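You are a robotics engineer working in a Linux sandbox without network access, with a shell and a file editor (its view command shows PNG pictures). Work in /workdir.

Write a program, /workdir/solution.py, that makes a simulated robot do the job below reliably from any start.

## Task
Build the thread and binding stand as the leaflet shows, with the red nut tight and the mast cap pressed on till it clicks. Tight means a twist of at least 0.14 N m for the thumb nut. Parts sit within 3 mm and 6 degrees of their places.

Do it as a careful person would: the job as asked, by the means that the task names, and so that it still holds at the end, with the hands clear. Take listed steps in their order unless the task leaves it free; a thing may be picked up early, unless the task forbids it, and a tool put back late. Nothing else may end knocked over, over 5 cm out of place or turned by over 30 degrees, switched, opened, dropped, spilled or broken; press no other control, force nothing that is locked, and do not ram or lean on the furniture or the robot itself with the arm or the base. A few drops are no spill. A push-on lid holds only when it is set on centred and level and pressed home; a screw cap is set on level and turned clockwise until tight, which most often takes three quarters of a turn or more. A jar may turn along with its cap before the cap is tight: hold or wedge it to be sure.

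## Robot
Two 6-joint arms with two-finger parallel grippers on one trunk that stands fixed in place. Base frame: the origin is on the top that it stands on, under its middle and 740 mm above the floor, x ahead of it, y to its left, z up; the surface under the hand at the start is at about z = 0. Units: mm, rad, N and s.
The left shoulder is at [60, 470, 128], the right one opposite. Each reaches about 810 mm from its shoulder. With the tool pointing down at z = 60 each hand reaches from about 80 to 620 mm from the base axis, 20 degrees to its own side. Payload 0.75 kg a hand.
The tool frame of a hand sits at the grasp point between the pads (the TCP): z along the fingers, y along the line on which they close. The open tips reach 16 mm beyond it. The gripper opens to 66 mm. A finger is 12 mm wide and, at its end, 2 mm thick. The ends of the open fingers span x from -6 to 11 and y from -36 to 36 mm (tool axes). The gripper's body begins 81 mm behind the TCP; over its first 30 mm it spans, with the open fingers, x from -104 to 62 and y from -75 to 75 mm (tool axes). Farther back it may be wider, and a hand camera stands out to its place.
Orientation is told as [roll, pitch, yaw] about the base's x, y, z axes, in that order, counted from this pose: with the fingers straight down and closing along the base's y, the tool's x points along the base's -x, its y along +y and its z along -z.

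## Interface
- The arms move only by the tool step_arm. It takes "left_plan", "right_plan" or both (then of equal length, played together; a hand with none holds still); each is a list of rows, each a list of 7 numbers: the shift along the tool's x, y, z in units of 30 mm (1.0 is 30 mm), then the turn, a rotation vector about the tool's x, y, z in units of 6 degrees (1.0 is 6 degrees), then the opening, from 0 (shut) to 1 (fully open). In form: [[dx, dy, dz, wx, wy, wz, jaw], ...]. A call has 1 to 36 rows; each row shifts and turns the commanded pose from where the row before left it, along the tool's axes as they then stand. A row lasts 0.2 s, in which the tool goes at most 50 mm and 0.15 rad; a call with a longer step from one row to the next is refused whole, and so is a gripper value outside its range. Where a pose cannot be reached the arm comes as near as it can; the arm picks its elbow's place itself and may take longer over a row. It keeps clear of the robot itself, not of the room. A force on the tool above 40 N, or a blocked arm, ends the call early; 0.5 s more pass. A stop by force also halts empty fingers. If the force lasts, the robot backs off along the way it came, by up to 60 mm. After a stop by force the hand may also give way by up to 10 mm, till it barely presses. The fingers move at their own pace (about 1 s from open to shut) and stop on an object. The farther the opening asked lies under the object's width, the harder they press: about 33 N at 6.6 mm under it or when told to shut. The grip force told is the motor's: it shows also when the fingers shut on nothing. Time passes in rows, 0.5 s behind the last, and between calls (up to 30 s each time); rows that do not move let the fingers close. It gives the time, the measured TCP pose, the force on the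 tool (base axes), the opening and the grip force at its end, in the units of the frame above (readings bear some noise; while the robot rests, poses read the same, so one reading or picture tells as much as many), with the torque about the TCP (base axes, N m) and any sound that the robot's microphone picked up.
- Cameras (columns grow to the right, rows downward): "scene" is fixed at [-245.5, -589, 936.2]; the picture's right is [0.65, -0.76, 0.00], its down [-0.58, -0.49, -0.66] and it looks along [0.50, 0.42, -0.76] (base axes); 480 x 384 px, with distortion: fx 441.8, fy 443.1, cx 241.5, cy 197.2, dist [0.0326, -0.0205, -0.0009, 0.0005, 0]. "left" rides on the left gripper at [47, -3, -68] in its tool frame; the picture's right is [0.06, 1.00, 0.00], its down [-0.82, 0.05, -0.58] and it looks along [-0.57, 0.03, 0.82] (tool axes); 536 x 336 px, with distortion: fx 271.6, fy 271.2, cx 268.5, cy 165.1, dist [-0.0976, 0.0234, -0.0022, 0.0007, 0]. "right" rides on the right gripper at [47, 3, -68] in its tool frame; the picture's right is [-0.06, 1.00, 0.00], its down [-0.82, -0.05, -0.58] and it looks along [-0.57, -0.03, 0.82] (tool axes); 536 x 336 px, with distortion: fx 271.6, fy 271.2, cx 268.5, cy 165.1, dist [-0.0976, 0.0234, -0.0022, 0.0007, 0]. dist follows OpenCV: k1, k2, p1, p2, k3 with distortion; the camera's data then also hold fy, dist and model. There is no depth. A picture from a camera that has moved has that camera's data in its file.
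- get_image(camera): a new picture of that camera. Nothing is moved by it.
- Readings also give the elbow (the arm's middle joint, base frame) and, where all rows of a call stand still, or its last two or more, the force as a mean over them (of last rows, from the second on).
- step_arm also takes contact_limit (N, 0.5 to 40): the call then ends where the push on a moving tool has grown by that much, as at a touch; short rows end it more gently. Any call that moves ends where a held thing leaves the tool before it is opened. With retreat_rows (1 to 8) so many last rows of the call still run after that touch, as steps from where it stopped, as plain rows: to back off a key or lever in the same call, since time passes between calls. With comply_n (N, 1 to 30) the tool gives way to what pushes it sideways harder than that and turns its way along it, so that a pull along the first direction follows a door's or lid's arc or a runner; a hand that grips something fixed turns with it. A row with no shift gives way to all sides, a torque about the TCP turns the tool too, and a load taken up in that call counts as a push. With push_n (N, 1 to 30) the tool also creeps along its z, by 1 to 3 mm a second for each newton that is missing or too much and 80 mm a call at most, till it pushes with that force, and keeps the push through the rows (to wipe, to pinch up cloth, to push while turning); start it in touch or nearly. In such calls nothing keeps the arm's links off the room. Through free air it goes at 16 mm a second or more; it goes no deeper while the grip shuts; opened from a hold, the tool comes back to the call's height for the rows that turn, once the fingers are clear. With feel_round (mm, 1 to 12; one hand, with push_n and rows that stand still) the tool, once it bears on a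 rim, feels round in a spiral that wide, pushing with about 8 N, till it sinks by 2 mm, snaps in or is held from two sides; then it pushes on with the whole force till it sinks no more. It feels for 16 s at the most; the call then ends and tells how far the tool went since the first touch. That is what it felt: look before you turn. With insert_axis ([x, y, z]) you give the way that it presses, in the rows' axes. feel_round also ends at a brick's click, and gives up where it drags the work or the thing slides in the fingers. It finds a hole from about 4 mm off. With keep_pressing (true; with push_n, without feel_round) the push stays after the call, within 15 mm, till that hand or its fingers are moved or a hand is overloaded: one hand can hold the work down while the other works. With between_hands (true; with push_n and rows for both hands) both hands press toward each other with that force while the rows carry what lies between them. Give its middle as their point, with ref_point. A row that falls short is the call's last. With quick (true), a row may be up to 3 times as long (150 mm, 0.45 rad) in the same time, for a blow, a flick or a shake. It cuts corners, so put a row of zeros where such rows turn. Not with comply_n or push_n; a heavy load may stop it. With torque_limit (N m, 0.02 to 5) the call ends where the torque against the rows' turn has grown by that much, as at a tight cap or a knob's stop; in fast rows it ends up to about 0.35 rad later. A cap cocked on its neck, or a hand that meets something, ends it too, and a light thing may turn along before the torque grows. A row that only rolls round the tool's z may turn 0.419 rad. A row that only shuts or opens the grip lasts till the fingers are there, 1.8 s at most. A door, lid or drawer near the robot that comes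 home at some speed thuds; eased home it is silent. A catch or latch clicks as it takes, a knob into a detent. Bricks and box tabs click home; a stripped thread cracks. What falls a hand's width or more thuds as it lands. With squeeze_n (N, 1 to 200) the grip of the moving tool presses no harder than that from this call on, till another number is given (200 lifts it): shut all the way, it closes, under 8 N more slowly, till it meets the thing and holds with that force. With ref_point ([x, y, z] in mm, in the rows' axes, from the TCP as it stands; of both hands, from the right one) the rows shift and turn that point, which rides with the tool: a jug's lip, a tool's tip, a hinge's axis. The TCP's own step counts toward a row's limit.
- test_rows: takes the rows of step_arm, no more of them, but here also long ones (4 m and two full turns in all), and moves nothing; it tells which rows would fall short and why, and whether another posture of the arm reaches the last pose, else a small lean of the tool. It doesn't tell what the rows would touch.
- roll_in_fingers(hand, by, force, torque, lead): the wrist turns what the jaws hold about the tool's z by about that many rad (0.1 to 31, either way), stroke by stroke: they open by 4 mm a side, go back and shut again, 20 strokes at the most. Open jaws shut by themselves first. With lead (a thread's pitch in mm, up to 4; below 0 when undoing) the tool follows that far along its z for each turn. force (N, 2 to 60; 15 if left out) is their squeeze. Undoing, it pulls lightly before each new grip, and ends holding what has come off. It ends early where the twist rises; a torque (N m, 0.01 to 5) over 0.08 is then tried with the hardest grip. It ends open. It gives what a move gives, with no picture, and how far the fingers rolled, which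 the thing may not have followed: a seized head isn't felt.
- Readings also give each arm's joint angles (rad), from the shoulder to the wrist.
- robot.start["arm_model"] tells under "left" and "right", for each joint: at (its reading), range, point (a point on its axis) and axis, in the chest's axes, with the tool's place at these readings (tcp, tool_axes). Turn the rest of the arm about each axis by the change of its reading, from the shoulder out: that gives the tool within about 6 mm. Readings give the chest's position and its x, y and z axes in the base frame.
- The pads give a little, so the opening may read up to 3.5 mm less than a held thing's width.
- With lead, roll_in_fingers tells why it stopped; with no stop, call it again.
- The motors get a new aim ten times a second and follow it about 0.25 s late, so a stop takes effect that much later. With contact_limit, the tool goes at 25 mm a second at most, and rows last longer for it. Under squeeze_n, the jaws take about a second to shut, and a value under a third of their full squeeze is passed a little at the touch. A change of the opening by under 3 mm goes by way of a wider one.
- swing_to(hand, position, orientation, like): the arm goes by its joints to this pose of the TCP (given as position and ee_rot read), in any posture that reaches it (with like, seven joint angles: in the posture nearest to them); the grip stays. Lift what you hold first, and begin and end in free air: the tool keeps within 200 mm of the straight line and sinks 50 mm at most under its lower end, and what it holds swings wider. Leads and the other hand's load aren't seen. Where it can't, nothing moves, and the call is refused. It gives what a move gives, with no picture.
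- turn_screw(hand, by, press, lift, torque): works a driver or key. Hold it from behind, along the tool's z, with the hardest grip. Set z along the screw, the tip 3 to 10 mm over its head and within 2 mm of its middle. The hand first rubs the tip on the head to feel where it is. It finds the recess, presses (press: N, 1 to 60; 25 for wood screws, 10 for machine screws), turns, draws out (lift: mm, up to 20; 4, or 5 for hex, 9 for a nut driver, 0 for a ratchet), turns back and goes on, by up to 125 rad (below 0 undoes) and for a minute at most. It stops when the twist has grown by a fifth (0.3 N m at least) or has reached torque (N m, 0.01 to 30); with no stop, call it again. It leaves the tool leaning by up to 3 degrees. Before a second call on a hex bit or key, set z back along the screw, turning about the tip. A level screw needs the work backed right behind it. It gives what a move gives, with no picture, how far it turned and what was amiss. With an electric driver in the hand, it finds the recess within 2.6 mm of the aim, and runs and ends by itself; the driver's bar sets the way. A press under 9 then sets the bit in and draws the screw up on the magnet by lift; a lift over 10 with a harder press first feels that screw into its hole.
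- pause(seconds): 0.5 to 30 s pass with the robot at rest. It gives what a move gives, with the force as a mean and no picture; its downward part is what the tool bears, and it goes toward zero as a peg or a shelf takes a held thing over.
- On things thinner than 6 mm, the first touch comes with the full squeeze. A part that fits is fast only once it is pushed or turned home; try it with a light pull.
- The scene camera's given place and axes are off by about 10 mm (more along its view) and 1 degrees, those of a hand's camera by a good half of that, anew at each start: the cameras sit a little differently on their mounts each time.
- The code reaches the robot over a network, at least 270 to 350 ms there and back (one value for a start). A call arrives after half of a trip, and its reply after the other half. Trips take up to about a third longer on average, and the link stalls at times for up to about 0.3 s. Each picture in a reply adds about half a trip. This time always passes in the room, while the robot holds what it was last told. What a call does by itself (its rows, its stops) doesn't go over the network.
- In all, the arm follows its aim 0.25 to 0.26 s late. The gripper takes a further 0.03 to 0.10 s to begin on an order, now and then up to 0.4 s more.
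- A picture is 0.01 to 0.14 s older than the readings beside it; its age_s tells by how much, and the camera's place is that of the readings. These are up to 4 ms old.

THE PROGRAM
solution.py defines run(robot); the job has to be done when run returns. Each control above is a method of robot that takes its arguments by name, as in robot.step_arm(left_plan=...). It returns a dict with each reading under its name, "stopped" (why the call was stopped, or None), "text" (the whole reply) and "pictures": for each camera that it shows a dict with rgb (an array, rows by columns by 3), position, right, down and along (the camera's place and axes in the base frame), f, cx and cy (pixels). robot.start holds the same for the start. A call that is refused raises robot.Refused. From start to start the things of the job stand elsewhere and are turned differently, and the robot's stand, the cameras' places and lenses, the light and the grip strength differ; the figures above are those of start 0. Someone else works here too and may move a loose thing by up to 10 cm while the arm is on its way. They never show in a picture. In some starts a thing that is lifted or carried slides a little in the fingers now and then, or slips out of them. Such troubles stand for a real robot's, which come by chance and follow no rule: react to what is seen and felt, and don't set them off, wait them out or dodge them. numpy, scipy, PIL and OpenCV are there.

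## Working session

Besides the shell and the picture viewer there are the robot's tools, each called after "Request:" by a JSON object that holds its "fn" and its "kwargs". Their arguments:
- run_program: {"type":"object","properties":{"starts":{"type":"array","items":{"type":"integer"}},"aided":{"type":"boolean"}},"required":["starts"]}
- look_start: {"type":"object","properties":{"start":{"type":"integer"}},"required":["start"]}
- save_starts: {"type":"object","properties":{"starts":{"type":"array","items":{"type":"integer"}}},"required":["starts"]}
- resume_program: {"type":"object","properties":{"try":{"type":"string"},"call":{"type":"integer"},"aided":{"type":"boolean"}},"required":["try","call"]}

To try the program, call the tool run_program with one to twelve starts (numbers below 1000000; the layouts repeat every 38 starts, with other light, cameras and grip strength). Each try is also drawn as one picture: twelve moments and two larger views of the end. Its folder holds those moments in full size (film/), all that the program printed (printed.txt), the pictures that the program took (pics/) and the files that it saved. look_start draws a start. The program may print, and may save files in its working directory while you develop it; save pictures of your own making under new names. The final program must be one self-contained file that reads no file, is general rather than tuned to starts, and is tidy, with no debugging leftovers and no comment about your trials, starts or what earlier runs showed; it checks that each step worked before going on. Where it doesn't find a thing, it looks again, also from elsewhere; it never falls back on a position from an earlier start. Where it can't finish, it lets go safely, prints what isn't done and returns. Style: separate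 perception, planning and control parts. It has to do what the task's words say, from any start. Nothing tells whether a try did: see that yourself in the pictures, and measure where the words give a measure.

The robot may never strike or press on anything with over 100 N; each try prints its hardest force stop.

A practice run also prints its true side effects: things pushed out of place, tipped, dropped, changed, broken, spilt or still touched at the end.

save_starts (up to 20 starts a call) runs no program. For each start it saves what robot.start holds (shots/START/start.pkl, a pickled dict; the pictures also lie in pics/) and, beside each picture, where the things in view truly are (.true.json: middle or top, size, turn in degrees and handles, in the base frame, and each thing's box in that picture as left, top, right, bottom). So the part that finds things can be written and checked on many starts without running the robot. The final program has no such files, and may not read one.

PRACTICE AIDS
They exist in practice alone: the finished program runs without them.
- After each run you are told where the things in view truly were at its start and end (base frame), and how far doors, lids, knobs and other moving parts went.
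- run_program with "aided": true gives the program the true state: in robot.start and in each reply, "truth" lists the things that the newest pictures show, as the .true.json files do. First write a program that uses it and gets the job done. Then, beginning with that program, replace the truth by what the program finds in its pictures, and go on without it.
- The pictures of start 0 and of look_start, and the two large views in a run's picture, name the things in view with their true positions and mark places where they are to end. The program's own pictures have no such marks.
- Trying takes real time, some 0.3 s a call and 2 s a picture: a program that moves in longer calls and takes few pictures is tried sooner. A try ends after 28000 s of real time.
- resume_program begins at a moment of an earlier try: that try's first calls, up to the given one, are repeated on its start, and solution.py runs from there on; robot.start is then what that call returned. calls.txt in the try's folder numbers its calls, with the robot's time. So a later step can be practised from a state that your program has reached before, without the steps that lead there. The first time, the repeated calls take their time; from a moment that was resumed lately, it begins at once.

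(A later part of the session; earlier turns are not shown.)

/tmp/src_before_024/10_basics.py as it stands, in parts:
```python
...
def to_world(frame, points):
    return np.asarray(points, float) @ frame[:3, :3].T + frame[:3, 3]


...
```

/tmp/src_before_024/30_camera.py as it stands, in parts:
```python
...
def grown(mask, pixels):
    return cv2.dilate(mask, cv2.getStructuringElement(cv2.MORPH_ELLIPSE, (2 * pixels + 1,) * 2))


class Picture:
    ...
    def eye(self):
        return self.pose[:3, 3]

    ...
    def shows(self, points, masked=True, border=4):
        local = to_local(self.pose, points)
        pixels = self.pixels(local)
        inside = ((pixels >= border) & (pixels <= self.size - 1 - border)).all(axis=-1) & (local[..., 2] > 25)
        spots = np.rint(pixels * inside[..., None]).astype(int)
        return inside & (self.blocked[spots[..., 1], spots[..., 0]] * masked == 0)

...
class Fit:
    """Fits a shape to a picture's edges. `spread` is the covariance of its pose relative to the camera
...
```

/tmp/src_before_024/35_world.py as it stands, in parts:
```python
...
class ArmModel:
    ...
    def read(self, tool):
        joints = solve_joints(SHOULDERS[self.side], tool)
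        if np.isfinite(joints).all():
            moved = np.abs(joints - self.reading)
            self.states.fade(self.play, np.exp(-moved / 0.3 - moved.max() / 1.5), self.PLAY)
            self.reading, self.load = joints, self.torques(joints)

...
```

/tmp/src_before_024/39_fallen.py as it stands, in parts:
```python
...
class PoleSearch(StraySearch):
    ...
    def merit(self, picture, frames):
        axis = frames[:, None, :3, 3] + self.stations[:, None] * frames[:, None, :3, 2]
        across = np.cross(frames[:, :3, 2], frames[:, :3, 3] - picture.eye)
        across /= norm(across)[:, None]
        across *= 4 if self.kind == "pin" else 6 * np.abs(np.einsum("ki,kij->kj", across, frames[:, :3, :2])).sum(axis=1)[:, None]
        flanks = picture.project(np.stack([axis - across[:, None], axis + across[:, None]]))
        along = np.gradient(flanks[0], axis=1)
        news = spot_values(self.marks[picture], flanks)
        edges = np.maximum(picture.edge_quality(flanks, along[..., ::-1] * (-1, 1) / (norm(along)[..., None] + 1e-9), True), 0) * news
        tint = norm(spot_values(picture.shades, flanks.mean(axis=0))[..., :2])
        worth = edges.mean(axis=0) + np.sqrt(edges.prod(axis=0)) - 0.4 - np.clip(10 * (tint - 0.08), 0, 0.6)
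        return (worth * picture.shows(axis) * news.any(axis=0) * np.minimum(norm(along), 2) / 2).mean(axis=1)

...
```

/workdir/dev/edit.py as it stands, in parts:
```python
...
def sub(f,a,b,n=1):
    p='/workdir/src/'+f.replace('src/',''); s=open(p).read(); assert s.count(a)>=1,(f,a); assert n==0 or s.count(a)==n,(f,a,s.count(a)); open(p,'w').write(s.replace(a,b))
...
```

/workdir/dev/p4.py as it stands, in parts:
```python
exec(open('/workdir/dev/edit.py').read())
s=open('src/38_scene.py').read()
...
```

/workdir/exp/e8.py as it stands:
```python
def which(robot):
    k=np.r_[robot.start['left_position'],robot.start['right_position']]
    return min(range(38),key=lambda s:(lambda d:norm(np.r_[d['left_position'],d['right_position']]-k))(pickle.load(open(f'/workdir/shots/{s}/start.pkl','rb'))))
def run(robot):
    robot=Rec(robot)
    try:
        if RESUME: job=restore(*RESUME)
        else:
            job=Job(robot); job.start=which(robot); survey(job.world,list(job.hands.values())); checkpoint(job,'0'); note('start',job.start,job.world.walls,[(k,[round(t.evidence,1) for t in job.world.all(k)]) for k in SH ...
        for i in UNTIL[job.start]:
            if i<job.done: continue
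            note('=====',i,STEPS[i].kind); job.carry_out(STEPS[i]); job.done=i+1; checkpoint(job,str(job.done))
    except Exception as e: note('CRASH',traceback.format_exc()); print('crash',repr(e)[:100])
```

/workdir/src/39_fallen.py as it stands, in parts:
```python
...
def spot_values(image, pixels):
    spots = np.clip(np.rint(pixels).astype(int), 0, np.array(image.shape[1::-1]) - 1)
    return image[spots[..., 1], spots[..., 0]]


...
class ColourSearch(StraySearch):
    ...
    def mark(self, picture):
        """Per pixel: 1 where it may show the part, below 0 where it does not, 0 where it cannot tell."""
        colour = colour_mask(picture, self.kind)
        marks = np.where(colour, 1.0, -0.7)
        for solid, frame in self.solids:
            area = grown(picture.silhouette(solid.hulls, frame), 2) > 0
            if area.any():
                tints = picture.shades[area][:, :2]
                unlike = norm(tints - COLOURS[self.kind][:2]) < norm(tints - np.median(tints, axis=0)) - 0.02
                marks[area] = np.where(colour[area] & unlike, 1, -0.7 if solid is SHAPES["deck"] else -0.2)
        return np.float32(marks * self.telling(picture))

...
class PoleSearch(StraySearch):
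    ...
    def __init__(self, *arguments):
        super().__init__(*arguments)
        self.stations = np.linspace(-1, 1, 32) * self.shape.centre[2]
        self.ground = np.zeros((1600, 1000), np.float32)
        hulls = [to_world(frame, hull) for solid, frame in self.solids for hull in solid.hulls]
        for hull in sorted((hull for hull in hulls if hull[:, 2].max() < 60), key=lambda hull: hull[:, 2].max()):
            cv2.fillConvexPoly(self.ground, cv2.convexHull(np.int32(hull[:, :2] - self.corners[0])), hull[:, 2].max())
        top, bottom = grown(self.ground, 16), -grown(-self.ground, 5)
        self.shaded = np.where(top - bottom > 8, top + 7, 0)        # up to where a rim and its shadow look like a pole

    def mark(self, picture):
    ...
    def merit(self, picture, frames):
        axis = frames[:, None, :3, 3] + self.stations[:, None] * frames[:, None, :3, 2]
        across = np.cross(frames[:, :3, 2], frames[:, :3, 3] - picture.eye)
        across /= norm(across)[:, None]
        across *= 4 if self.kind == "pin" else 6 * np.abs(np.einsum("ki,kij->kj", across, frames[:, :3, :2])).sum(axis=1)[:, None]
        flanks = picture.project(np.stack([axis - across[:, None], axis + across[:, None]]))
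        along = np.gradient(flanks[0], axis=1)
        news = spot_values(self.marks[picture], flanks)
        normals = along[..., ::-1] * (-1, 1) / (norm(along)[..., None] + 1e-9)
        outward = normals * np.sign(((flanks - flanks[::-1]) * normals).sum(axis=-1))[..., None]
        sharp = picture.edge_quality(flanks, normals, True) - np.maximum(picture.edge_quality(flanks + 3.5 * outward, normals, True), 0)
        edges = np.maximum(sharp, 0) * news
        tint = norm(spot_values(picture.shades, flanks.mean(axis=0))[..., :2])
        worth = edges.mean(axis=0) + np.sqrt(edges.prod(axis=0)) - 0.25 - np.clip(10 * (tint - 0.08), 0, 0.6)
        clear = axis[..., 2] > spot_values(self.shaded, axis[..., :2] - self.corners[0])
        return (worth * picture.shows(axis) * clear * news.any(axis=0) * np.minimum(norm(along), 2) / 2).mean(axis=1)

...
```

```bash
cd /workdir; cat src/30_camera.py src/35_world.py
```

```text
# ======================================================================================
# Perception 1: pictures, and fitting a shape's edges to them
# ======================================================================================

def grown(mask, pixels):
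    return cv2.dilate(mask, cv2.getStructuringElement(cv2.MORPH_ELLIPSE, (2 * pixels + 1,) * 2))


class Picture:
    """A picture with its lens. `pose` is the camera's best known pose, `told` the robot's own figure."""

    def __init__(self, camera, data, opening=0.0, other_arm=None):
        self.camera, self.opening, self.other_arm, self.fits = camera, opening, other_arm, []
        self.focal = np.array([data["f"], data.get("fy", data["f"])])
        self.middle = np.array([data["cx"], data["cy"]])
        self.lens = np.array(data.get("dist", np.zeros(5)), float)
        axes = Rotation.from_matrix(np.array([data["right"], data["down"], data["along"]], float).T)
        self.told = self.pose = self.tool = pose(data["position"], axes.as_matrix())
        image = cv2.GaussianBlur(np.asarray(data["rgb"], np.float32), (0, 0), 0.6)
        self.size = np.array(image.shape[1::-1])
        bright = image.reshape(-1, 3)[::7]
        bright = bright[bright.min(axis=1) >= np.percentile(bright.min(axis=1), 70)]
        self.image = image * (200 / np.maximum(np.median(bright, axis=0), 60))
        self.blocked = np.zeros(image.shape[:2], np.uint8)

    @property
    @lru_cache(maxsize=1)
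    def shades(self):
        red, green, blue = np.log(self.image + 8).transpose(2, 0, 1)
        return np.stack([red - green, blue - green, np.log((self.image.mean(axis=2) + 8) / 208)], axis=-1)

    @property
    @lru_cache(maxsize=1)
    def structure(self):
        smooth = cv2.GaussianBlur(self.image, (0, 0), 0.9)
        across, down = (cv2.Sobel(smooth, -1, i, 1 - i) / 8 for i in (1, 0))
        return np.stack([(a * b).mean(axis=2) for a, b in ((across, across), (across, down), (down, down))], axis=-1)

    @property
    def eye(self):
        return self.pose[:3, 3]

    def pixels(self, local):
        depth = np.maximum(local[..., 2], 5)
        x, y = np.clip(local[..., 0] / depth, -1.6, 1.6), np.clip(local[..., 1] / depth, -1.2, 1.2)
        k1, k2, p1, p2, k3 = self.lens
        r2 = x * x + y * y
        gain = 1 + r2 * (k1 + r2 * (k2 + r2 * k3))
        return self.middle + self.focal * np.stack([x * gain + 2 * p1 * x * y + p2 * (r2 + 2 * x * x),
                                                    y * gain + p1 * (r2 + 2 * y * y) + 2 * p2 * x * y], axis=-1)

    def project(self, points):
        return self.pixels(to_local(self.pose, points))

    def slopes(self, points):
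        """Pixels, and their change per mm along the base axes: (n, 2) and (n, 2, 3)."""
        pixels = self.project(points)
        return pixels, np.stack([(self.project(points + 0.01 * axis) - pixels) * 100 for axis in np.eye(3)], axis=-1)

    def rays(self, pixels):
        matrix = np.array([[self.focal[0], 0, self.middle[0]], [0, self.focal[1], self.middle[1]], [0, 0, 1]])
        flat = cv2.undistortPoints(np.array(pixels, float).reshape(-1, 1, 2), matrix, self.lens)[:, 0]
        return np.c_[flat, np.ones(len(flat))] @ self.pose[:3, :3].T

    def at_height(self, pixels, z):
        """Where the pixels' rays meet a level plane; NaN for rays that do not."""
        rays = self.rays(pixels)
        reach = (z - self.eye[2]) / np.where(np.abs(rays[:, 2]) < 1e-6, np.nan, rays[:, 2])
        return self.eye + rays * np.where(reach > 0, reach, np.nan)[:, None]

    def mask_where(self, test):
        """A coarse mask of the pixels whose rays pass a test."""
        pixels = np.stack(np.meshgrid(*(np.arange(1.5, size, 4) for size in self.size)), axis=-1)
        return cv2.resize(np.uint8(test(self.rays(pixels))).reshape(pixels.shape[:2]), self.size, interpolation=cv2.INTER_NEAREST)

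    def screened(self, solids):
        """The pixels taken up by large solids, which may reach behind the camera."""
        return grown(self.mask_where(lambda rays: np.any(
            [shape.hides(to_local(frame, self.eye + 1500 * rays), to_local(frame, self.eye), -3) for shape, frame in solids], axis=0)), 3)

    def shows(self, points, masked=True, border=4):
        local = to_local(self.pose, points)
        pixels = self.pixels(local)
        inside = ((pixels >= border) & (pixels <= self.size - 1 - border)).all(axis=-1) & (local[..., 2] > 25)
        spots = np.rint(pixels * inside[..., None]).astype(int)
        return inside & (self.blocked[spots[..., 1], spots[..., 0]] * masked == 0)

    def spans_gap(self, points, directions):
        """Which edge points run across the gap between the fingers, where these cannot hide them."""
        local = to_local(self.tool, points)
        return ((np.abs(local[:, 1]) < self.opening / 2 + 1) & (local[:, 2] < PAD[2])
                & (np.abs(directions @ self.tool[:3, 1]) > 0.4))

    def silhouette(self, hulls, frame):
        mask = np.zeros_like(self.blocked)
        for hull in hulls:
            local = to_local(self.pose, to_world(frame, hull))
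            if local[:, 2].max() > 10:
                corners = np.rint(self.pixels(local) * 8).astype(np.int32)
                cv2.fillConvexPoly(mask, cv2.convexHull(corners), 1, shift=3)
        return mask

    def block_fingers(self, tool, margin):
        self.tool = tool
        hulls = [hull for corners in FINGER_HULLS for hull in finger_places(corners, self.opening)]
        shares = np.linspace(0, 1, 8)[:, None, None, None]
        hulls = [(hull[:, None] * shares + hull * (1 - shares)).reshape(-1, 3) for hull in hulls]
        self.blocked |= grown(self.silhouette(hulls, tool), margin)

    def arm_silhouette(self):
        mask = np.zeros_like(self.blocked)
        local = to_local(self.pose, self.other_arm.centres)
        for centre, pixel, radius in zip(local, self.pixels(local), self.other_arm.radii):
            if centre[2] > radius:
                cv2.circle(mask, np.rint(pixel).astype(int).tolist(), int(1.25 * (radius + 2) * self.focal[0] / centre[2]), 1, -1)
        return mask

    def edge_quality(self, pixels, normals, masked):
        """How well the picture has an edge across each normal; clutter counts as nothing."""
        spots = np.clip(np.rint(pixels).astype(int), 0, self.size - 1)
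        xx, xy, yy = np.moveaxis(self.structure[spots[..., 1], spots[..., 0]], -1, 0)
        across = normals[..., 0] ** 2 * xx + 2 * normals[..., 0] * normals[..., 1] * xy + normals[..., 1] ** 2 * yy
        excess = np.sqrt(np.maximum(across, 0)) - 1.5 * np.sqrt(np.maximum(xx + yy - across, 0))
        return np.tanh(excess / 5) * (self.blocked[spots[..., 1], spots[..., 0]] * masked == 0)

    def nearest_edges(self, pixels, normals, reach):
        """Offset along each normal to the best edge within reach, and its contrast per pixel."""
        steps = np.arange(-reach - 1, reach + 1.01, 0.5)
        profile = 0
        for side in (-0.8, 0, 0.8):
            spots = (pixels + side * normals[:, ::-1] * (1, -1))[:, None] + steps[:, None] * normals[:, None]
            profile = profile + cv2.remap(self.image, spots.astype(np.float32), None, cv2.INTER_CUBIC,
                                          borderMode=cv2.BORDER_REPLICATE) / 3
        slope, steps = norm(profile[:, 2:] - profile[:, :-2]) / math.sqrt(3), steps[1:-1]
        peaks = (slope[:, 1:-1] >= slope[:, :-2]) & (slope[:, 1:-1] > slope[:, 2:])
        merit = peaks * np.sqrt(slope[:, 1:-1]) * np.exp(-0.5 * (steps[1:-1] / (0.6 * reach)) ** 2)
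        rows, best = np.arange(len(pixels)), merit.argmax(axis=1) + 1
        before, peak, after = (slope[rows, best + i] for i in (-1, 0, 1))
        offsets = steps[best] + 0.25 * (before - after) / np.minimum(before - 2 * peak + after, -1e-6)
        found = merit.max(axis=1) > 0
        return np.where(found, offsets, 0), np.where(found, peak, 0)


class Fit:
    """Fits a shape to a picture's edges. `spread` is the covariance of its pose relative to the camera
    (shift of its origin, then turn, in base axes); `blockers` are (shape, pose) that may hide it."""

    def __init__(self, picture, shape, frame, spread, blockers=()):
        self.picture, self.shape, self.start, self.spread = picture, shape, frame, spread
        self.blockers = [(solid, where) for solid, where in blockers if self.may_hide(solid, where)]
        self.blockers.append((picture.other_arm, np.eye(4)))
        self.change = np.zeros(6)
        self.support, self.match, self.surprise = 0.0, 0.0, 0.0
        self.trace()

    @property
    def frame(self):
        return pose(self.start[:3, 3] + self.change[:3], turn(self.change[3:]) @ self.start[:3, :3])

    def may_hide(self, solid, where):
        sights = [to_world(frame, shape.centre) - self.picture.eye
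                  for shape, frame in ((self.shape, self.start), (solid, where))]
        near, far = norm(sights[0]), norm(sights[1])
        apart = math.acos(np.clip(sights[0] @ sights[1] / near / far, -1, 1))
        return apart < 1.5 * (self.shape.radius / near + solid.radius / far) + 0.05

    def trace(self):
        """Works out which edge points should show."""
        picture, frame = self.picture, self.frame
        eye = to_local(frame, picture.eye)
        local, directions = self.shape.outline(eye, min(2.5 / picture.focal[0], 0.2 * self.shape.radius / norm(eye)))
        points = to_world(frame, local)
        between = picture.spans_gap(points, directions @ frame[:3, :3].T)
        keep = picture.shows(points, ~between)
        for solid, where in self.blockers:
            keep[keep] = ~solid.hides(to_local(where, points[keep]), to_local(where, picture.eye), margin=-0.5)
        self.share = keep.sum() / max(len(keep), 1)
        self.local, self.directions, self.between = local[keep], directions[keep], between[keep]

    def linearise(self):
        """Pixels and normals of the edge points, and each pixel's change with the pose: (n, 2, 6)."""
        frame = self.frame
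        points = to_world(frame, self.local)
        pixels, slopes = self.picture.slopes(points)
        tangents = np.einsum("nij,nj->ni", slopes, self.directions @ frame[:3, :3].T)
        normals = tangents[:, ::-1] * (-1, 1) / (norm(tangents)[:, None] + 1e-9)
        return pixels, normals, np.concatenate([slopes, np.cross((points - frame[:3, 3])[:, None], slopes)], axis=-1)

    def seek(self):
        """Moves the outline in its three least certain ways to where it meets the edges best."""
        stride = max(1, len(self.local) // 120)
        pixels, normals, rates, masked = (values[::stride] for values in (*self.linearise(), ~self.between))
        variances, axes = np.linalg.eigh(self.spread)
        root = axes * np.sqrt(np.maximum(variances, 0))
        rows = np.einsum("ni,nij->nj", normals, rates)
        ways = root @ np.linalg.svd(rows @ root, full_matrices=False)[2][:3].T
        swings = np.percentile(np.abs(rows @ ways), 95, axis=0) + 1e-6
        reach = np.minimum(3.5 * swings, 50)
        if reach.max() < 2.5:
            return
        step = 1.3
        while np.prod(2 * (reach // step) + 1) > 12000:
            step *= 1.15
        grid = np.stack(np.meshgrid(*(np.arange(-count, count + 1) * step / swing
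                                      for count, swing in zip(reach // step, swings))), axis=-1).reshape(-1, 3)
        grid = grid[norm(grid) < 3.7]
        moved = pixels + (grid @ (rates @ ways).reshape(-1, 3).T).reshape(len(grid), -1, 2)
        merit = self.picture.edge_quality(moved, normals, masked).mean(axis=1) - 0.012 * norm(grid) ** 2
        self.change = self.change + ways @ grid[merit.argmax()]
        self.trace()

    def refine(self, reaches=(3, 2, 1.5)):
        """Gauss-Newton on the nearest edges. Leaves the measurement as `weight` and `pull`."""
        for reach in reaches:
            if len(self.local) < 10:
                return False
            pixels, normals, _ = self.linearise()
            offsets, contrast = self.picture.nearest_edges(pixels, normals, reach)
            targets = pixels + offsets[:, None] * normals
            trust = np.clip((contrast - 1.5) / 10, 0, 1) * 3 / reach ** 2
            for _ in range(3):
                pixels, _, rates = self.linearise()
                misses = ((targets - pixels) * normals).sum(axis=1)
                rows = np.einsum("ni,nij->nj", normals, rates)
                weights = trust / (1 + (misses / (0.35 * reach)) ** 2)
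                self.weight = rows.T @ (rows * weights[:, None])
                self.pull = rows.T @ (weights * (misses + rows @ self.change))
                self.change = self.spread @ np.linalg.solve(np.eye(6) + self.weight @ self.spread, self.pull)
            if reach > 2:
                self.trace()
        self.support = float(np.mean((np.abs(misses) < 0.9) & (contrast > 2.5)))
        self.match = float(np.mean(np.exp(-(misses / 0.8) ** 2) * np.tanh(contrast / 5)))
        self.surprise = float(self.change @ np.linalg.solve(self.spread + 1e-9 * np.eye(6), self.change))
        return True


# ======================================================================================
# Perception 2: one Kalman filter for the arms' reading errors and the poses of all things
# ======================================================================================

SHOULDERS = {"left": np.array([60.0, 470.0, 128.0]), "right": np.array([60.0, -470.0, 128.0])}
OTHER = {"left": "right", "right": "left"}


def tool_reading(reply, side):
    return pose(reply[side + "_position"], Rotation.from_euler("xyz", reply[side + "_ee_rot"]).as_matrix() @ TOOL_DOWN)


def twist_at(point):
    """Carries a twist from the base's origin to a point."""
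    return np.block([[np.eye(3), -skew(point)], [np.zeros((3, 3)), np.eye(3)]])


class Filter:
    def __init__(self):
        self.mean, self.spread = np.zeros(0), np.zeros((0, 0))

    def add(self, deviations):
        part = slice(len(self.mean), len(self.mean) + len(deviations))
        self.mean = np.pad(self.mean, (0, len(deviations)))
        self.spread = np.pad(self.spread, (0, len(deviations)))
        self.forget(part, deviations)
        return part

    def forget(self, part, deviations):
        self.spread[part, :] = self.spread[:, part] = 0
        self.loosen(part, deviations)

    def loosen(self, part, deviations):
        self.spread[part, part] += np.diag(np.square(deviations))

    def fade(self, part, kept, deviations):
        """Lets states drift back toward zero with the given standing deviations."""
        self.mean[part] *= kept
        self.spread[part, :] *= kept[:, None]
        self.spread[:, part] *= kept
        self.loosen(part, deviations * np.sqrt(1 - kept ** 2))

    def measure(self, rates, weight, pull):
        """Takes in a measurement in information form; rates tell how the states change it."""
        cross = self.spread @ rates.T
        gain = cross @ np.linalg.inv(np.eye(len(weight)) + weight @ rates @ cross)
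        self.mean = self.mean + gain @ pull
        self.spread = self.spread - gain @ weight @ cross.T
        self.spread = (self.spread + self.spread.T) / 2


class Body:
    """Something with a pose that hangs, with six error states, on a parent (None: the table)."""

    def __init__(self, states, parent, local, deviations):
        self.states, self.part = states, states.add(deviations)
        self.parent, self.anchor = parent, local

    def hang(self, parent, local, deviations):
        self.parent, self.anchor = parent, local
        self.states.mean[self.part] = 0
        self.states.forget(self.part, deviations)

    def pass_to(self, parent, deviations):
        """Changes the parent where the body stands, and keeps what is known about it."""
        where, rates = self.pose, self.rates()
        self.parent, self.anchor = parent, (where if parent is None else inverse(parent.pose) @ where)
        self.states.mean[self.part] = 0
        change = np.eye(len(self.states.mean))
        change[self.part] = np.linalg.solve(self.rates()[:, self.part], rates - (parent.rates() if parent else 0))
        self.states.spread = change @ self.states.spread @ change.T
        self.states.loosen(self.part, deviations)

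    def shake(self, frame, deviations):
        """Allows that the body has moved by so much along and about the axes of a frame."""
        twists = twist_at(-frame[:3, 3]) @ np.kron(np.eye(2), frame[:3, :3]) * deviations
        errors = np.linalg.solve(self.rates()[:, self.part], twists)
        self.states.spread[self.part, self.part] += errors @ errors.T

    def move_to(self, frame):
        """Puts the body at a pose and leaves the doubt about it as it is."""
        self.anchor = inverse(self.parent.pose) @ frame if self.parent else frame
        self.states.mean[self.part] = 0

    @property
    def local(self):
        error = self.states.mean[self.part]
        return self.anchor @ pose(error[:3], turn(error[3:]))

    @property
    def pose(self):
        return self.parent.pose @ self.local if self.parent else self.local

    @property
    def position(self):
        return self.pose[:3, 3]

    def rates(self):
        """Twist of the body per unit of each state."""
        rates = self.parent.rates() if self.parent else np.zeros((6, len(self.states.mean)))
        where = self.pose
        axes = where[:3, :3] @ turn(-self.states.mean[self.part][3:])
        rates[:, self.part] = twist_at(-where[:3, 3]) @ np.kron(np.eye(2), axes)
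        return rates


class ArmModel:
    """Where an arm truly is: its readings plus joint offsets, flex under weight, play and a shifted foot."""

    OFFSETS = np.array([0.012, 0.008, 0.007, 0.04, 0.03, 0.045])
    FLEX = np.array([1e-4, 0.0015, 0.002, 0.005, 0.004, 0.004])
    PLAY = np.array([0.0012, 0.0012, 0.0018, 0.004, 0.004, 0.004])

    def __init__(self, states, side, reply):
        self.states, self.side = states, side
        self.offsets, self.flex, self.play = (states.add(d) for d in (self.OFFSETS, self.FLEX, self.PLAY))
        self.foot = states.add([6, 4, 3])
        states.mean[self.flex][4] = -0.005
        self.reading = solve_joints(SHOULDERS[side], tool_reading(reply, side))
        self.load = self.torques(self.reading)
        self.cache = (None, None)
        self.mount = inverse(tool_reading(reply, side)) @ Picture(side, reply["pictures"][side]).told
        self.camera = Body(states, self, self.mount, [4, 4.5, 7.5, 0.008, 0.008, 0.007])
        self.opening, self.angles = reply[side + "_opening"], reply[side + "_joint angles"]

    def torques(self, joints, push=0.0):
        return joint_loads(link_frames(SHOULDERS[self.side], joints), push)

    def read(self, tool):
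        joints = solve_joints(SHOULDERS[self.side], tool)
        if np.isfinite(joints).all():
            moved = np.abs(joints - self.reading)
            self.states.fade(self.play, np.exp(-moved / 0.3 - moved.max() / 1.5), self.PLAY)
            self.reading, self.load = joints, self.torques(joints)

    def errors(self, load):
        mean = self.states.mean
        return mean[self.offsets] + mean[self.play] + mean[self.flex] * load

    @property
    def joints(self):
        return self.reading + self.errors(self.load)

    @property
    def shoulder(self):
        return SHOULDERS[self.side] + self.states.mean[self.foot]

    @property
    def frames(self):
        shoulder, joints = self.shoulder, self.joints
        key = (*shoulder, *joints)
        if key != self.cache[0]:
            self.cache = (key, link_frames(shoulder, joints))
        return self.cache[1]

    @property
    def pose(self):
        return self.frames[6]

    def rates(self):
        rates, twists = np.zeros((6, len(self.states.mean))), joint_twists(self.frames)
        rates[:, self.offsets] = rates[:, self.play] = twists
        rates[:, self.flex] = twists * self.load
        rates[:3, self.foot] = np.eye(3)
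        return rates

    def balls(self, postures=None):
        frames = self.frames if postures is None else link_frames(self.shoulder, np.nan_to_num(postures))
        centres, radii = arm_balls(frames, np.vstack([HAND_BALLS, finger_balls(self.opening)]))
        return Balls(centres.reshape(-1, 3), np.tile(radii, len(centres)))
```

```bash
cd /workdir; cat dev/f3.py dev/fl.py; cat exp/e11.py; cat dev/wrap.py
```

```text
exec(open('/workdir/dev/fl.py').read())
ims=[]; RUNS=os.environ.get('RUNS','024_*'); N=int(os.environ.get('N',3))
C=list(cases(sys.argv[1].split(','),RUNS))
if len(sys.argv)>2: C=[c for c in C if any((c[0][9:]+c[1]).startswith(a) for a in sys.argv[2].split(','))]
for run,ck in C:
    job=restore(run,ck); w=job.world; kind=job.kind; t0=time.time(); at=job.at[:3,3] if job.at.ndim>1 else job.at
    pics=[p for i,p in enumerate(job.pics) if all(norm(p.eye-q.eye)>20 for q in job.pics[:i])]
    w.things=[t for t in w.things if not (t.kind in POLES and t.place=='table')]
    for t in w.all('rack'): t.evidence=4
    S=(PoleSearch if kind in POLES else ColourSearch)(w,pics,kind,at); S.options=[]; S.guesses=[]; f=S.best()
    print(run[4:],ck,kind,len(pics),'->',f and (bool(f.sure),to_world(f.pose,S.shape.centre).round(),f.pose[:3,2]),np.array([g[0] for g in S.guesses])[:3],np.sort([o[0] for o in S.options])[::-1][:3],round(time.time()-t0,1),flush=True)
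    for p in (pics+pics)[:N]:
        fits=[(Fit(p,SHAPES[kind],f.pose,np.eye(6)),f.sure,'')] if f else []
        im=overlay(p,fits,1); cv2.putText(im,run[9:]+ck,(2,12),0,.5,(0,0,255))
        if os.environ.get('M'): im[~(S.marks[p]>0)]//=2
        ims.append(im)
sheet(ims,int(os.environ.get('COLS',3)),'/workdir/v/'+os.environ.get('OUT','a')+'.png')
import os
exec(open('/workdir/dev/lib.py').read()); exec(open('/workdir/dev/wrap.py').read()); note=lambda *a:None
def cases(kinds=None,runs='023_*'):
    for d in sorted(glob.glob('/workdir/runs/'+runs)):
        for l in open(d+'/trace.txt'):
            w=l.split()
            if len(w)>2 and w[1]=='CHECKPOINT' and w[2][0]=='f' and (kinds is None or STEPS[int(w[2][1:])%100].kind in kinds): yield d.split('/')[-1],w[2]
def sheet(ims,cols,path='/workdir/v/a.png'):
    ims=list(ims)+[ims[0]*0]*(-len(ims)%cols); cv2.imwrite(path,np.vstack([np.hstack(ims[i:i+cols]) for i in range(0,len(ims),cols)]))
exec(open('/workdir/exp/e8.py').read().split('def run')[0])
_SI=StraySearch.__init__; _CNT=[0]; _JOB=[None]
def _si(self,world,pictures,kind,spot):
    job=_JOB[0]; _CNT[0]+=1
    for p in pictures: p.fits=[]
    job.pics,job.at,job.kind=pictures,spot,kind; checkpoint(job,'f%d'%(100*_CNT[0]+[s.kind for s in STEPS].index(kind))); job.pics=None
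    _SI(self,world,pictures,kind,spot)
StraySearch.__init__=_si
def drop_test(job,i,rng):
    if not job.world.all("base","stand"): job.world.detail_base()
    step=STEPS[i]; seat=Seat(job.world,step); hand=job.fetch(seat); rest(job.hands[OTHER[hand.side]]); thing=hand.held
    merit, tool = best_setting(working_room(hand.world, hand.side, thing, slim=True), thing.kind, inverse(thing.local), seat.at(step.seat), seat.drop, 0)
    space=hand.space(); goal,_=space.postures(shifted(tool,seat.drop*UP)); P=hand.between(space.route(hand.model.joints,goal))
    k=min(int(rng.uniform(0,1)**1.3*0.8*len(P)),len(P)-3)
    rows=hand.rows_along(P[:k+1]); hand.jaw=min(1,(GRIPS[thing.kind].width+3.5)/66); rows+=hand.rows_along(P[k+1:k+3],True)
    at=forward(hand.model.shoulder,P[k+1])@thing.local
    if not hand.play(rows): hand.resync()
    hand.play(hand.still(5)); hand.held=None; job.world.forget(thing); note('DROP',step.kind,k,len(P),at[:3,3],hand.sounds); hand.sounds=''
def run(robot):
    robot=Rec(robot)
    try:
        if RESUME: job=restore(*RESUME)
        else:
            job=Job(robot); job.start=which(robot); job.done=0; survey(job.world,list(job.hands.values())); checkpoint(job,'0')
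        _JOB[0]=job; job.ATTEMPTS=4; job.SEARCH_GRID=[]
        for n,i in enumerate(UNTIL[job.start]):
            if n<job.done: continue
            note('=====',i,STEPS[int(i)].kind)
            try:
                if isinstance(i,float) and getattr(job,'dropped',None)!=n: drop_test(job,int(i),np.random.default_rng(int(job.start*100+i))); job.dropped=n; checkpoint(job,'d%d'%n)
                job.carry_out(STEPS[int(i)])
            except (Setback,Lost) as e:
                note('GAVE UP',e); print('gave up',i,e); job.clear_hands()
                if int(i)<2: break
            job.done=n+1
        job.clear_hands(); print('all done')
    except Exception as e: note('CRASH',traceback.format_exc()); print('crash',repr(e)[:100])


# ---- development wrapper: logs calls, saves checkpoints, resumes ----
import pickle, sys, time, types, traceback
np.set_printoptions(precision=2, suppress=True, linewidth=200)
class _Un(pickle.Unpickler):
    def find_class(s, m, n): return globals()[n] if m == 'sol' else super().find_class(m, n)
    def persistent_load(s, k): return _REC[0] if k == 'robot' else SHAPES[k]
class _Pk(pickle.Pickler):
    def persistent_id(s, o):
        if isinstance(o, Rec): return 'robot'
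        if isinstance(o, Shape): return next((k for k, v in SHAPES.items() if v is o), None)
_REC = [None]
class Rec:
    def __init__(s, robot, n=0):
        s.r, s.n, s.start, s.Refused = robot, n, robot.start, robot.Refused; _REC[0] = s
        s.f = open('calls.pkl', 'wb'); s.t = open('trace.txt', 'w'); s.put('start', {}, robot.start)
    def put(s, name, kw, r):
        pickle.dump((s.n, name, kw, r), s.f); s.f.flush()
    def __getattr__(s, name):
        def call(**kw):
            s.n += 1
            try: r = getattr(s.r, name)(**kw)
            except s.Refused as e: s.put(name, kw, {'refused': str(e)}); note('REFUSED', name, e); raise
            s.put(name, kw, r); return r
        return call
def note(*a):
    r = _REC[0]; print(r.n, *[round(float(x), 3) if isinstance(x, (float, np.floating)) else x for x in a], file=r.t, flush=True)
def checkpoint(job, name):
    m = sys.modules.setdefault('sol', types.ModuleType('sol'))
    for k, v in list(globals().items()):
        if isinstance(v, type) and v.__module__ in (globals().get('__name__'), 'builtins', 'sol') and k[0] != '_' and v.__qualname__ == k:
            v.__module__ = 'sol'; setattr(m, k, v)
    _Pk(open('ck_%s.pkl' % name, 'wb')).dump((_REC[0].n, job)); note('CHECKPOINT', name, 'cpu', time.process_time())
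def restore(run, name):
    n, job = _Un(open('/workdir/runs/%s/ck_%s.pkl' % (run, name), 'rb')).load()
    if _REC[0]: _REC[0].n = n
    return job
```

```bash
cd /workdir; export OMP_NUM_THREADS=1 OPENBLAS_NUM_THREADS=1; cat > /tmp/ed1.py <<'E'
exec(open('/workdir/dev/edit.py').read())
f='src/39_fallen.py'
sub(f,'''        for solid, frame in self.solids:
            points = to_world(frame, Fit(picture, solid, frame, np.eye(6), self.solids).local)
''','''        for i, (solid, frame) in enumerate(self.solids):
            points = to_world(frame, Fit(picture, solid, frame, np.eye(6), self.solids[:i] + self.solids[i + 1:]).local)
''')
sub(f,'''        top, bottom = grown(self.ground, 16), -grown(-self.ground, 5)
        self.shaded = np.where(top - bottom > 8, top + 7, 0)        # up to where a rim and its shadow look like a pole
''','')
sub(f,'''        clear = axis[..., 2] > spot_values(self.shaded, axis[..., :2] - self.corners[0])
''','')
sub(f,"picture.shows(axis) * clear * news","picture.shows(axis) * news")
E
cat dev/edit.py; python /tmp/ed1.py; (M=1 N=1 COLS=4 python dev/f3.py pin,mast > /tmp/a.txt &  RUNS='023_*' M=1 N=1 COLS=4 OUT=b python dev/f3.py pin,mast > /tmp/b.txt; wait); cat /tmp/a.txt /tmp/b.txt
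```

```text
import re
def sub(f,a,b,n=1):
    p='/workdir/src/'+f.replace('src/',''); s=open(p).read(); assert s.count(a)>=1,(f,a); assert n==0 or s.count(a)==n,(f,a,s.count(a)); open(p,'w').write(s.replace(a,b))
def between(f,a,b,new):
    p='/workdir/src/'+f.replace('src/',''); s=open(p).read(); i=s.index(a); j=s.index(b,i) if b else len(s); open(p,'w').write(s[:i]+new+s[j:])
start23 f100 pin 3 -> (False, array([304.,  66.,  19.]), array([-0.89,  0.45, -0.  ])) [1.14 1.14 0.68] [0.56 0.56] 9.2
start25 f116 mast 3 -> (False, array([274.,  82.,  21.]), array([-0.92,  0.4 ,  0.  ])) [1.47 1.46 1.16] [0.65 0.58] 10.6
start25 f600 pin 3 -> (False, array([372., -86.,   4.]), array([ 0.02, -1.  , -0.  ])) [1.29 1.28 1.12] [0.31 0.29] 9.9
start25 f700 pin 3 -> (True, array([366., -67.,   4.]), array([-0.01,  1.  , -0.  ])) [1.65 1.6  1.48] [0.44 0.43] 9.3
start26 f116 mast 3 -> (True, array([321., 170.,  21.]), array([-0.94, -0.33,  0.  ])) [1.7  1.66 1.24] [0.67 0.64] 13.1
start26 f216 mast 3 -> None [0.57 0.56 0.4 ] [0.61 0.52] 8.7
start26 f600 pin 3 -> (True, array([340., 172.,  19.]), array([-0.94, -0.34, -0.  ])) [1.75 1.75 1.39] [0.51 0.51] 7.6
start31 f100 pin 3 -> (False, array([411., 208.,   4.]), array([ 0.73, -0.68, -0.  ])) [0.94 0.92 0.9 ] [0.47 0.46] 8.9
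start31 f200 pin 3 -> (True, array([411.,  70.,   4.]), array([-0., -1.,  0.])) [1.56 1.48 1.35] [0.41 0.4 ] 8.8
start31 f316 mast 3 -> (False, array([334., 241.,   6.]), array([-0.92,  0.39,  0.  ])) [1.15 1.13 0.76] [0.46 0.44] 10.7
start31 f416 mast 3 -> (True, array([331., 252.,   6.]), array([-0.93,  0.37, -0.  ])) [1.54 1.53 0.96] [0.39 0.37] 11.2
start32 f100 pin 3 -> (False, array([366., 102.,   4.]), array([ 0.01, -1.  , -0.  ])) [1.31 1.3  1.28] [0.38 0.37] 9.0
start33 f500 pin 3 -> (True, array([276.,  92.,  20.]), array([0.94, 0.05, 0.33])) [1.96 1.96 1.39] [0.6  0.58] 8.5
start35 f416 mast 3 -> (False, array([497., 130.,  37.]), array([ 0.64, -0.77, -0.  ])) [0.63 0.61 0.51] [0.35 0.35] 10.3
start35 f516 mast 3 -> None [0.31 0.3  0.3 ] [0.32 0.3 ] 9.7
start36 f516 mast 3 -> (False, array([369., -20.,   6.]), array([ 0.01, -1.  ,  0.  ])) [0.77 0.74 0.68] [0.35 0.28] 10.9
start36 f616 mast 3 -> None [0.26 0.21 0.21] [0.3  0.29] 9.1
start36 f716 mast 3 -> None [0.37 0.34 0.2 ] [0.28 0.19] 9.6
start12 f16 mast 2 -> (True, array([316.,  65.,  21.]), array([-0.89, -0.46, -0.  ])) [1.32 1.31 0.76] [0.65 0.58] 6.2
start16 f0 pin 2 -> None [0.57 0.51 0.5 ] [0.38 0.37] 4.4
start16 f1 pin 2 -> (False, array([351.,  72.,  16.]), array([-0.03,  1.  , -0.05])) [0.9  0.69 0.67] [0.33 0.32] 4.8
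start16 f16 mast 2 -> (False, array([245., -22.,  21.]), array([-0.93, -0.36, -0.  ])) [0.93 0.92 0.55] [0.59 0.58] 4.7
start17 f1 pin 2 -> (False, array([287.,  90.,   9.]), array([-0.04,  1.  ,  0.08])) [0.88 0.86 0.62] [0.38 0.38] 5.7
start17 f16 mast 2 -> (False, array([355.,  64.,  27.]), array([-0.9 , -0.44, -0.09])) [0.81 0.79 0.45] [0.51 0.43] 5.9
start18 f0 pin 3 -> (True, array([418.,  20.,  28.]), array([-0.76,  0.62, -0.18])) [1.56 1.55 0.79] [0.49 0.49] 11.6
start18 f1 pin 2 -> (False, array([350., -98.,  19.]), array([-0.49, -0.87,  0.  ])) [0.76 0.73 0.71] [0.4 0.4] 4.8
start18 f16 mast 2 -> None [0.56 0.52 0.51] [0.36 0.32] 4.7
start22 f0 pin 2 -> (True, array([679.,   6.,   4.]), array([ 1.  , -0.01,  0.  ])) [1.33 1.32 1.19] [0.31 0.3 ] 4.5
start22 f16 mast 2 -> (True, array([282., -84.,  21.]), array([-0.86, -0.51,  0.  ])) [1.07 1.06 0.89] [0.58 0.54] 6.3
start28 f0 pin 2 -> (False, array([338.,  60.,  19.]), array([-1.  ,  0.04, -0.  ])) [0.73 0.72 0.43] [0.57 0.57] 5.0
start28 f1 pin 2 -> (True, array([350., -74.,  29.]), array([ 0.11, -0.97, -0.19])) [1.68 1.68 0.92] [0.41 0.41] 5.1
start28 f16 mast 2 -> None [0.39 0.37 0.34] [0.54 0.52] 5.6
start5 f0 pin 2 -> (False, array([310.,  66.,  19.]), array([-0.92,  0.39, -0.  ])) [0.67 0.67 0.58] [0.57 0.57] 5.2
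start5 f16 mast 2 -> (False, array([386.,   0.,  21.]), array([-0.3 , -0.95,  0.  ])) [0.91 0.91 0.46] [0.55 0.45] 7.2
start6 f0 pin 3 -> (True, array([386.,  52.,  19.]), array([ 0.92, -0.39,  0.  ])) [2.21 2.18 1.03] [0.62 0.62] 13.1
start6 f1 pin 3 -> (True, array([386.,  52.,  19.]), array([-0.92,  0.39, -0.  ])) [1.87 1.84 1.29] [0.57 0.57] 11.3
start6 f16 mast 2 -> None [0.2  0.17 0.15] [0.44 0.26] 4.6
start8 f0 pin 2 -> None [0.49 0.48 0.46] [0.31 0.3 ] 5.4
```

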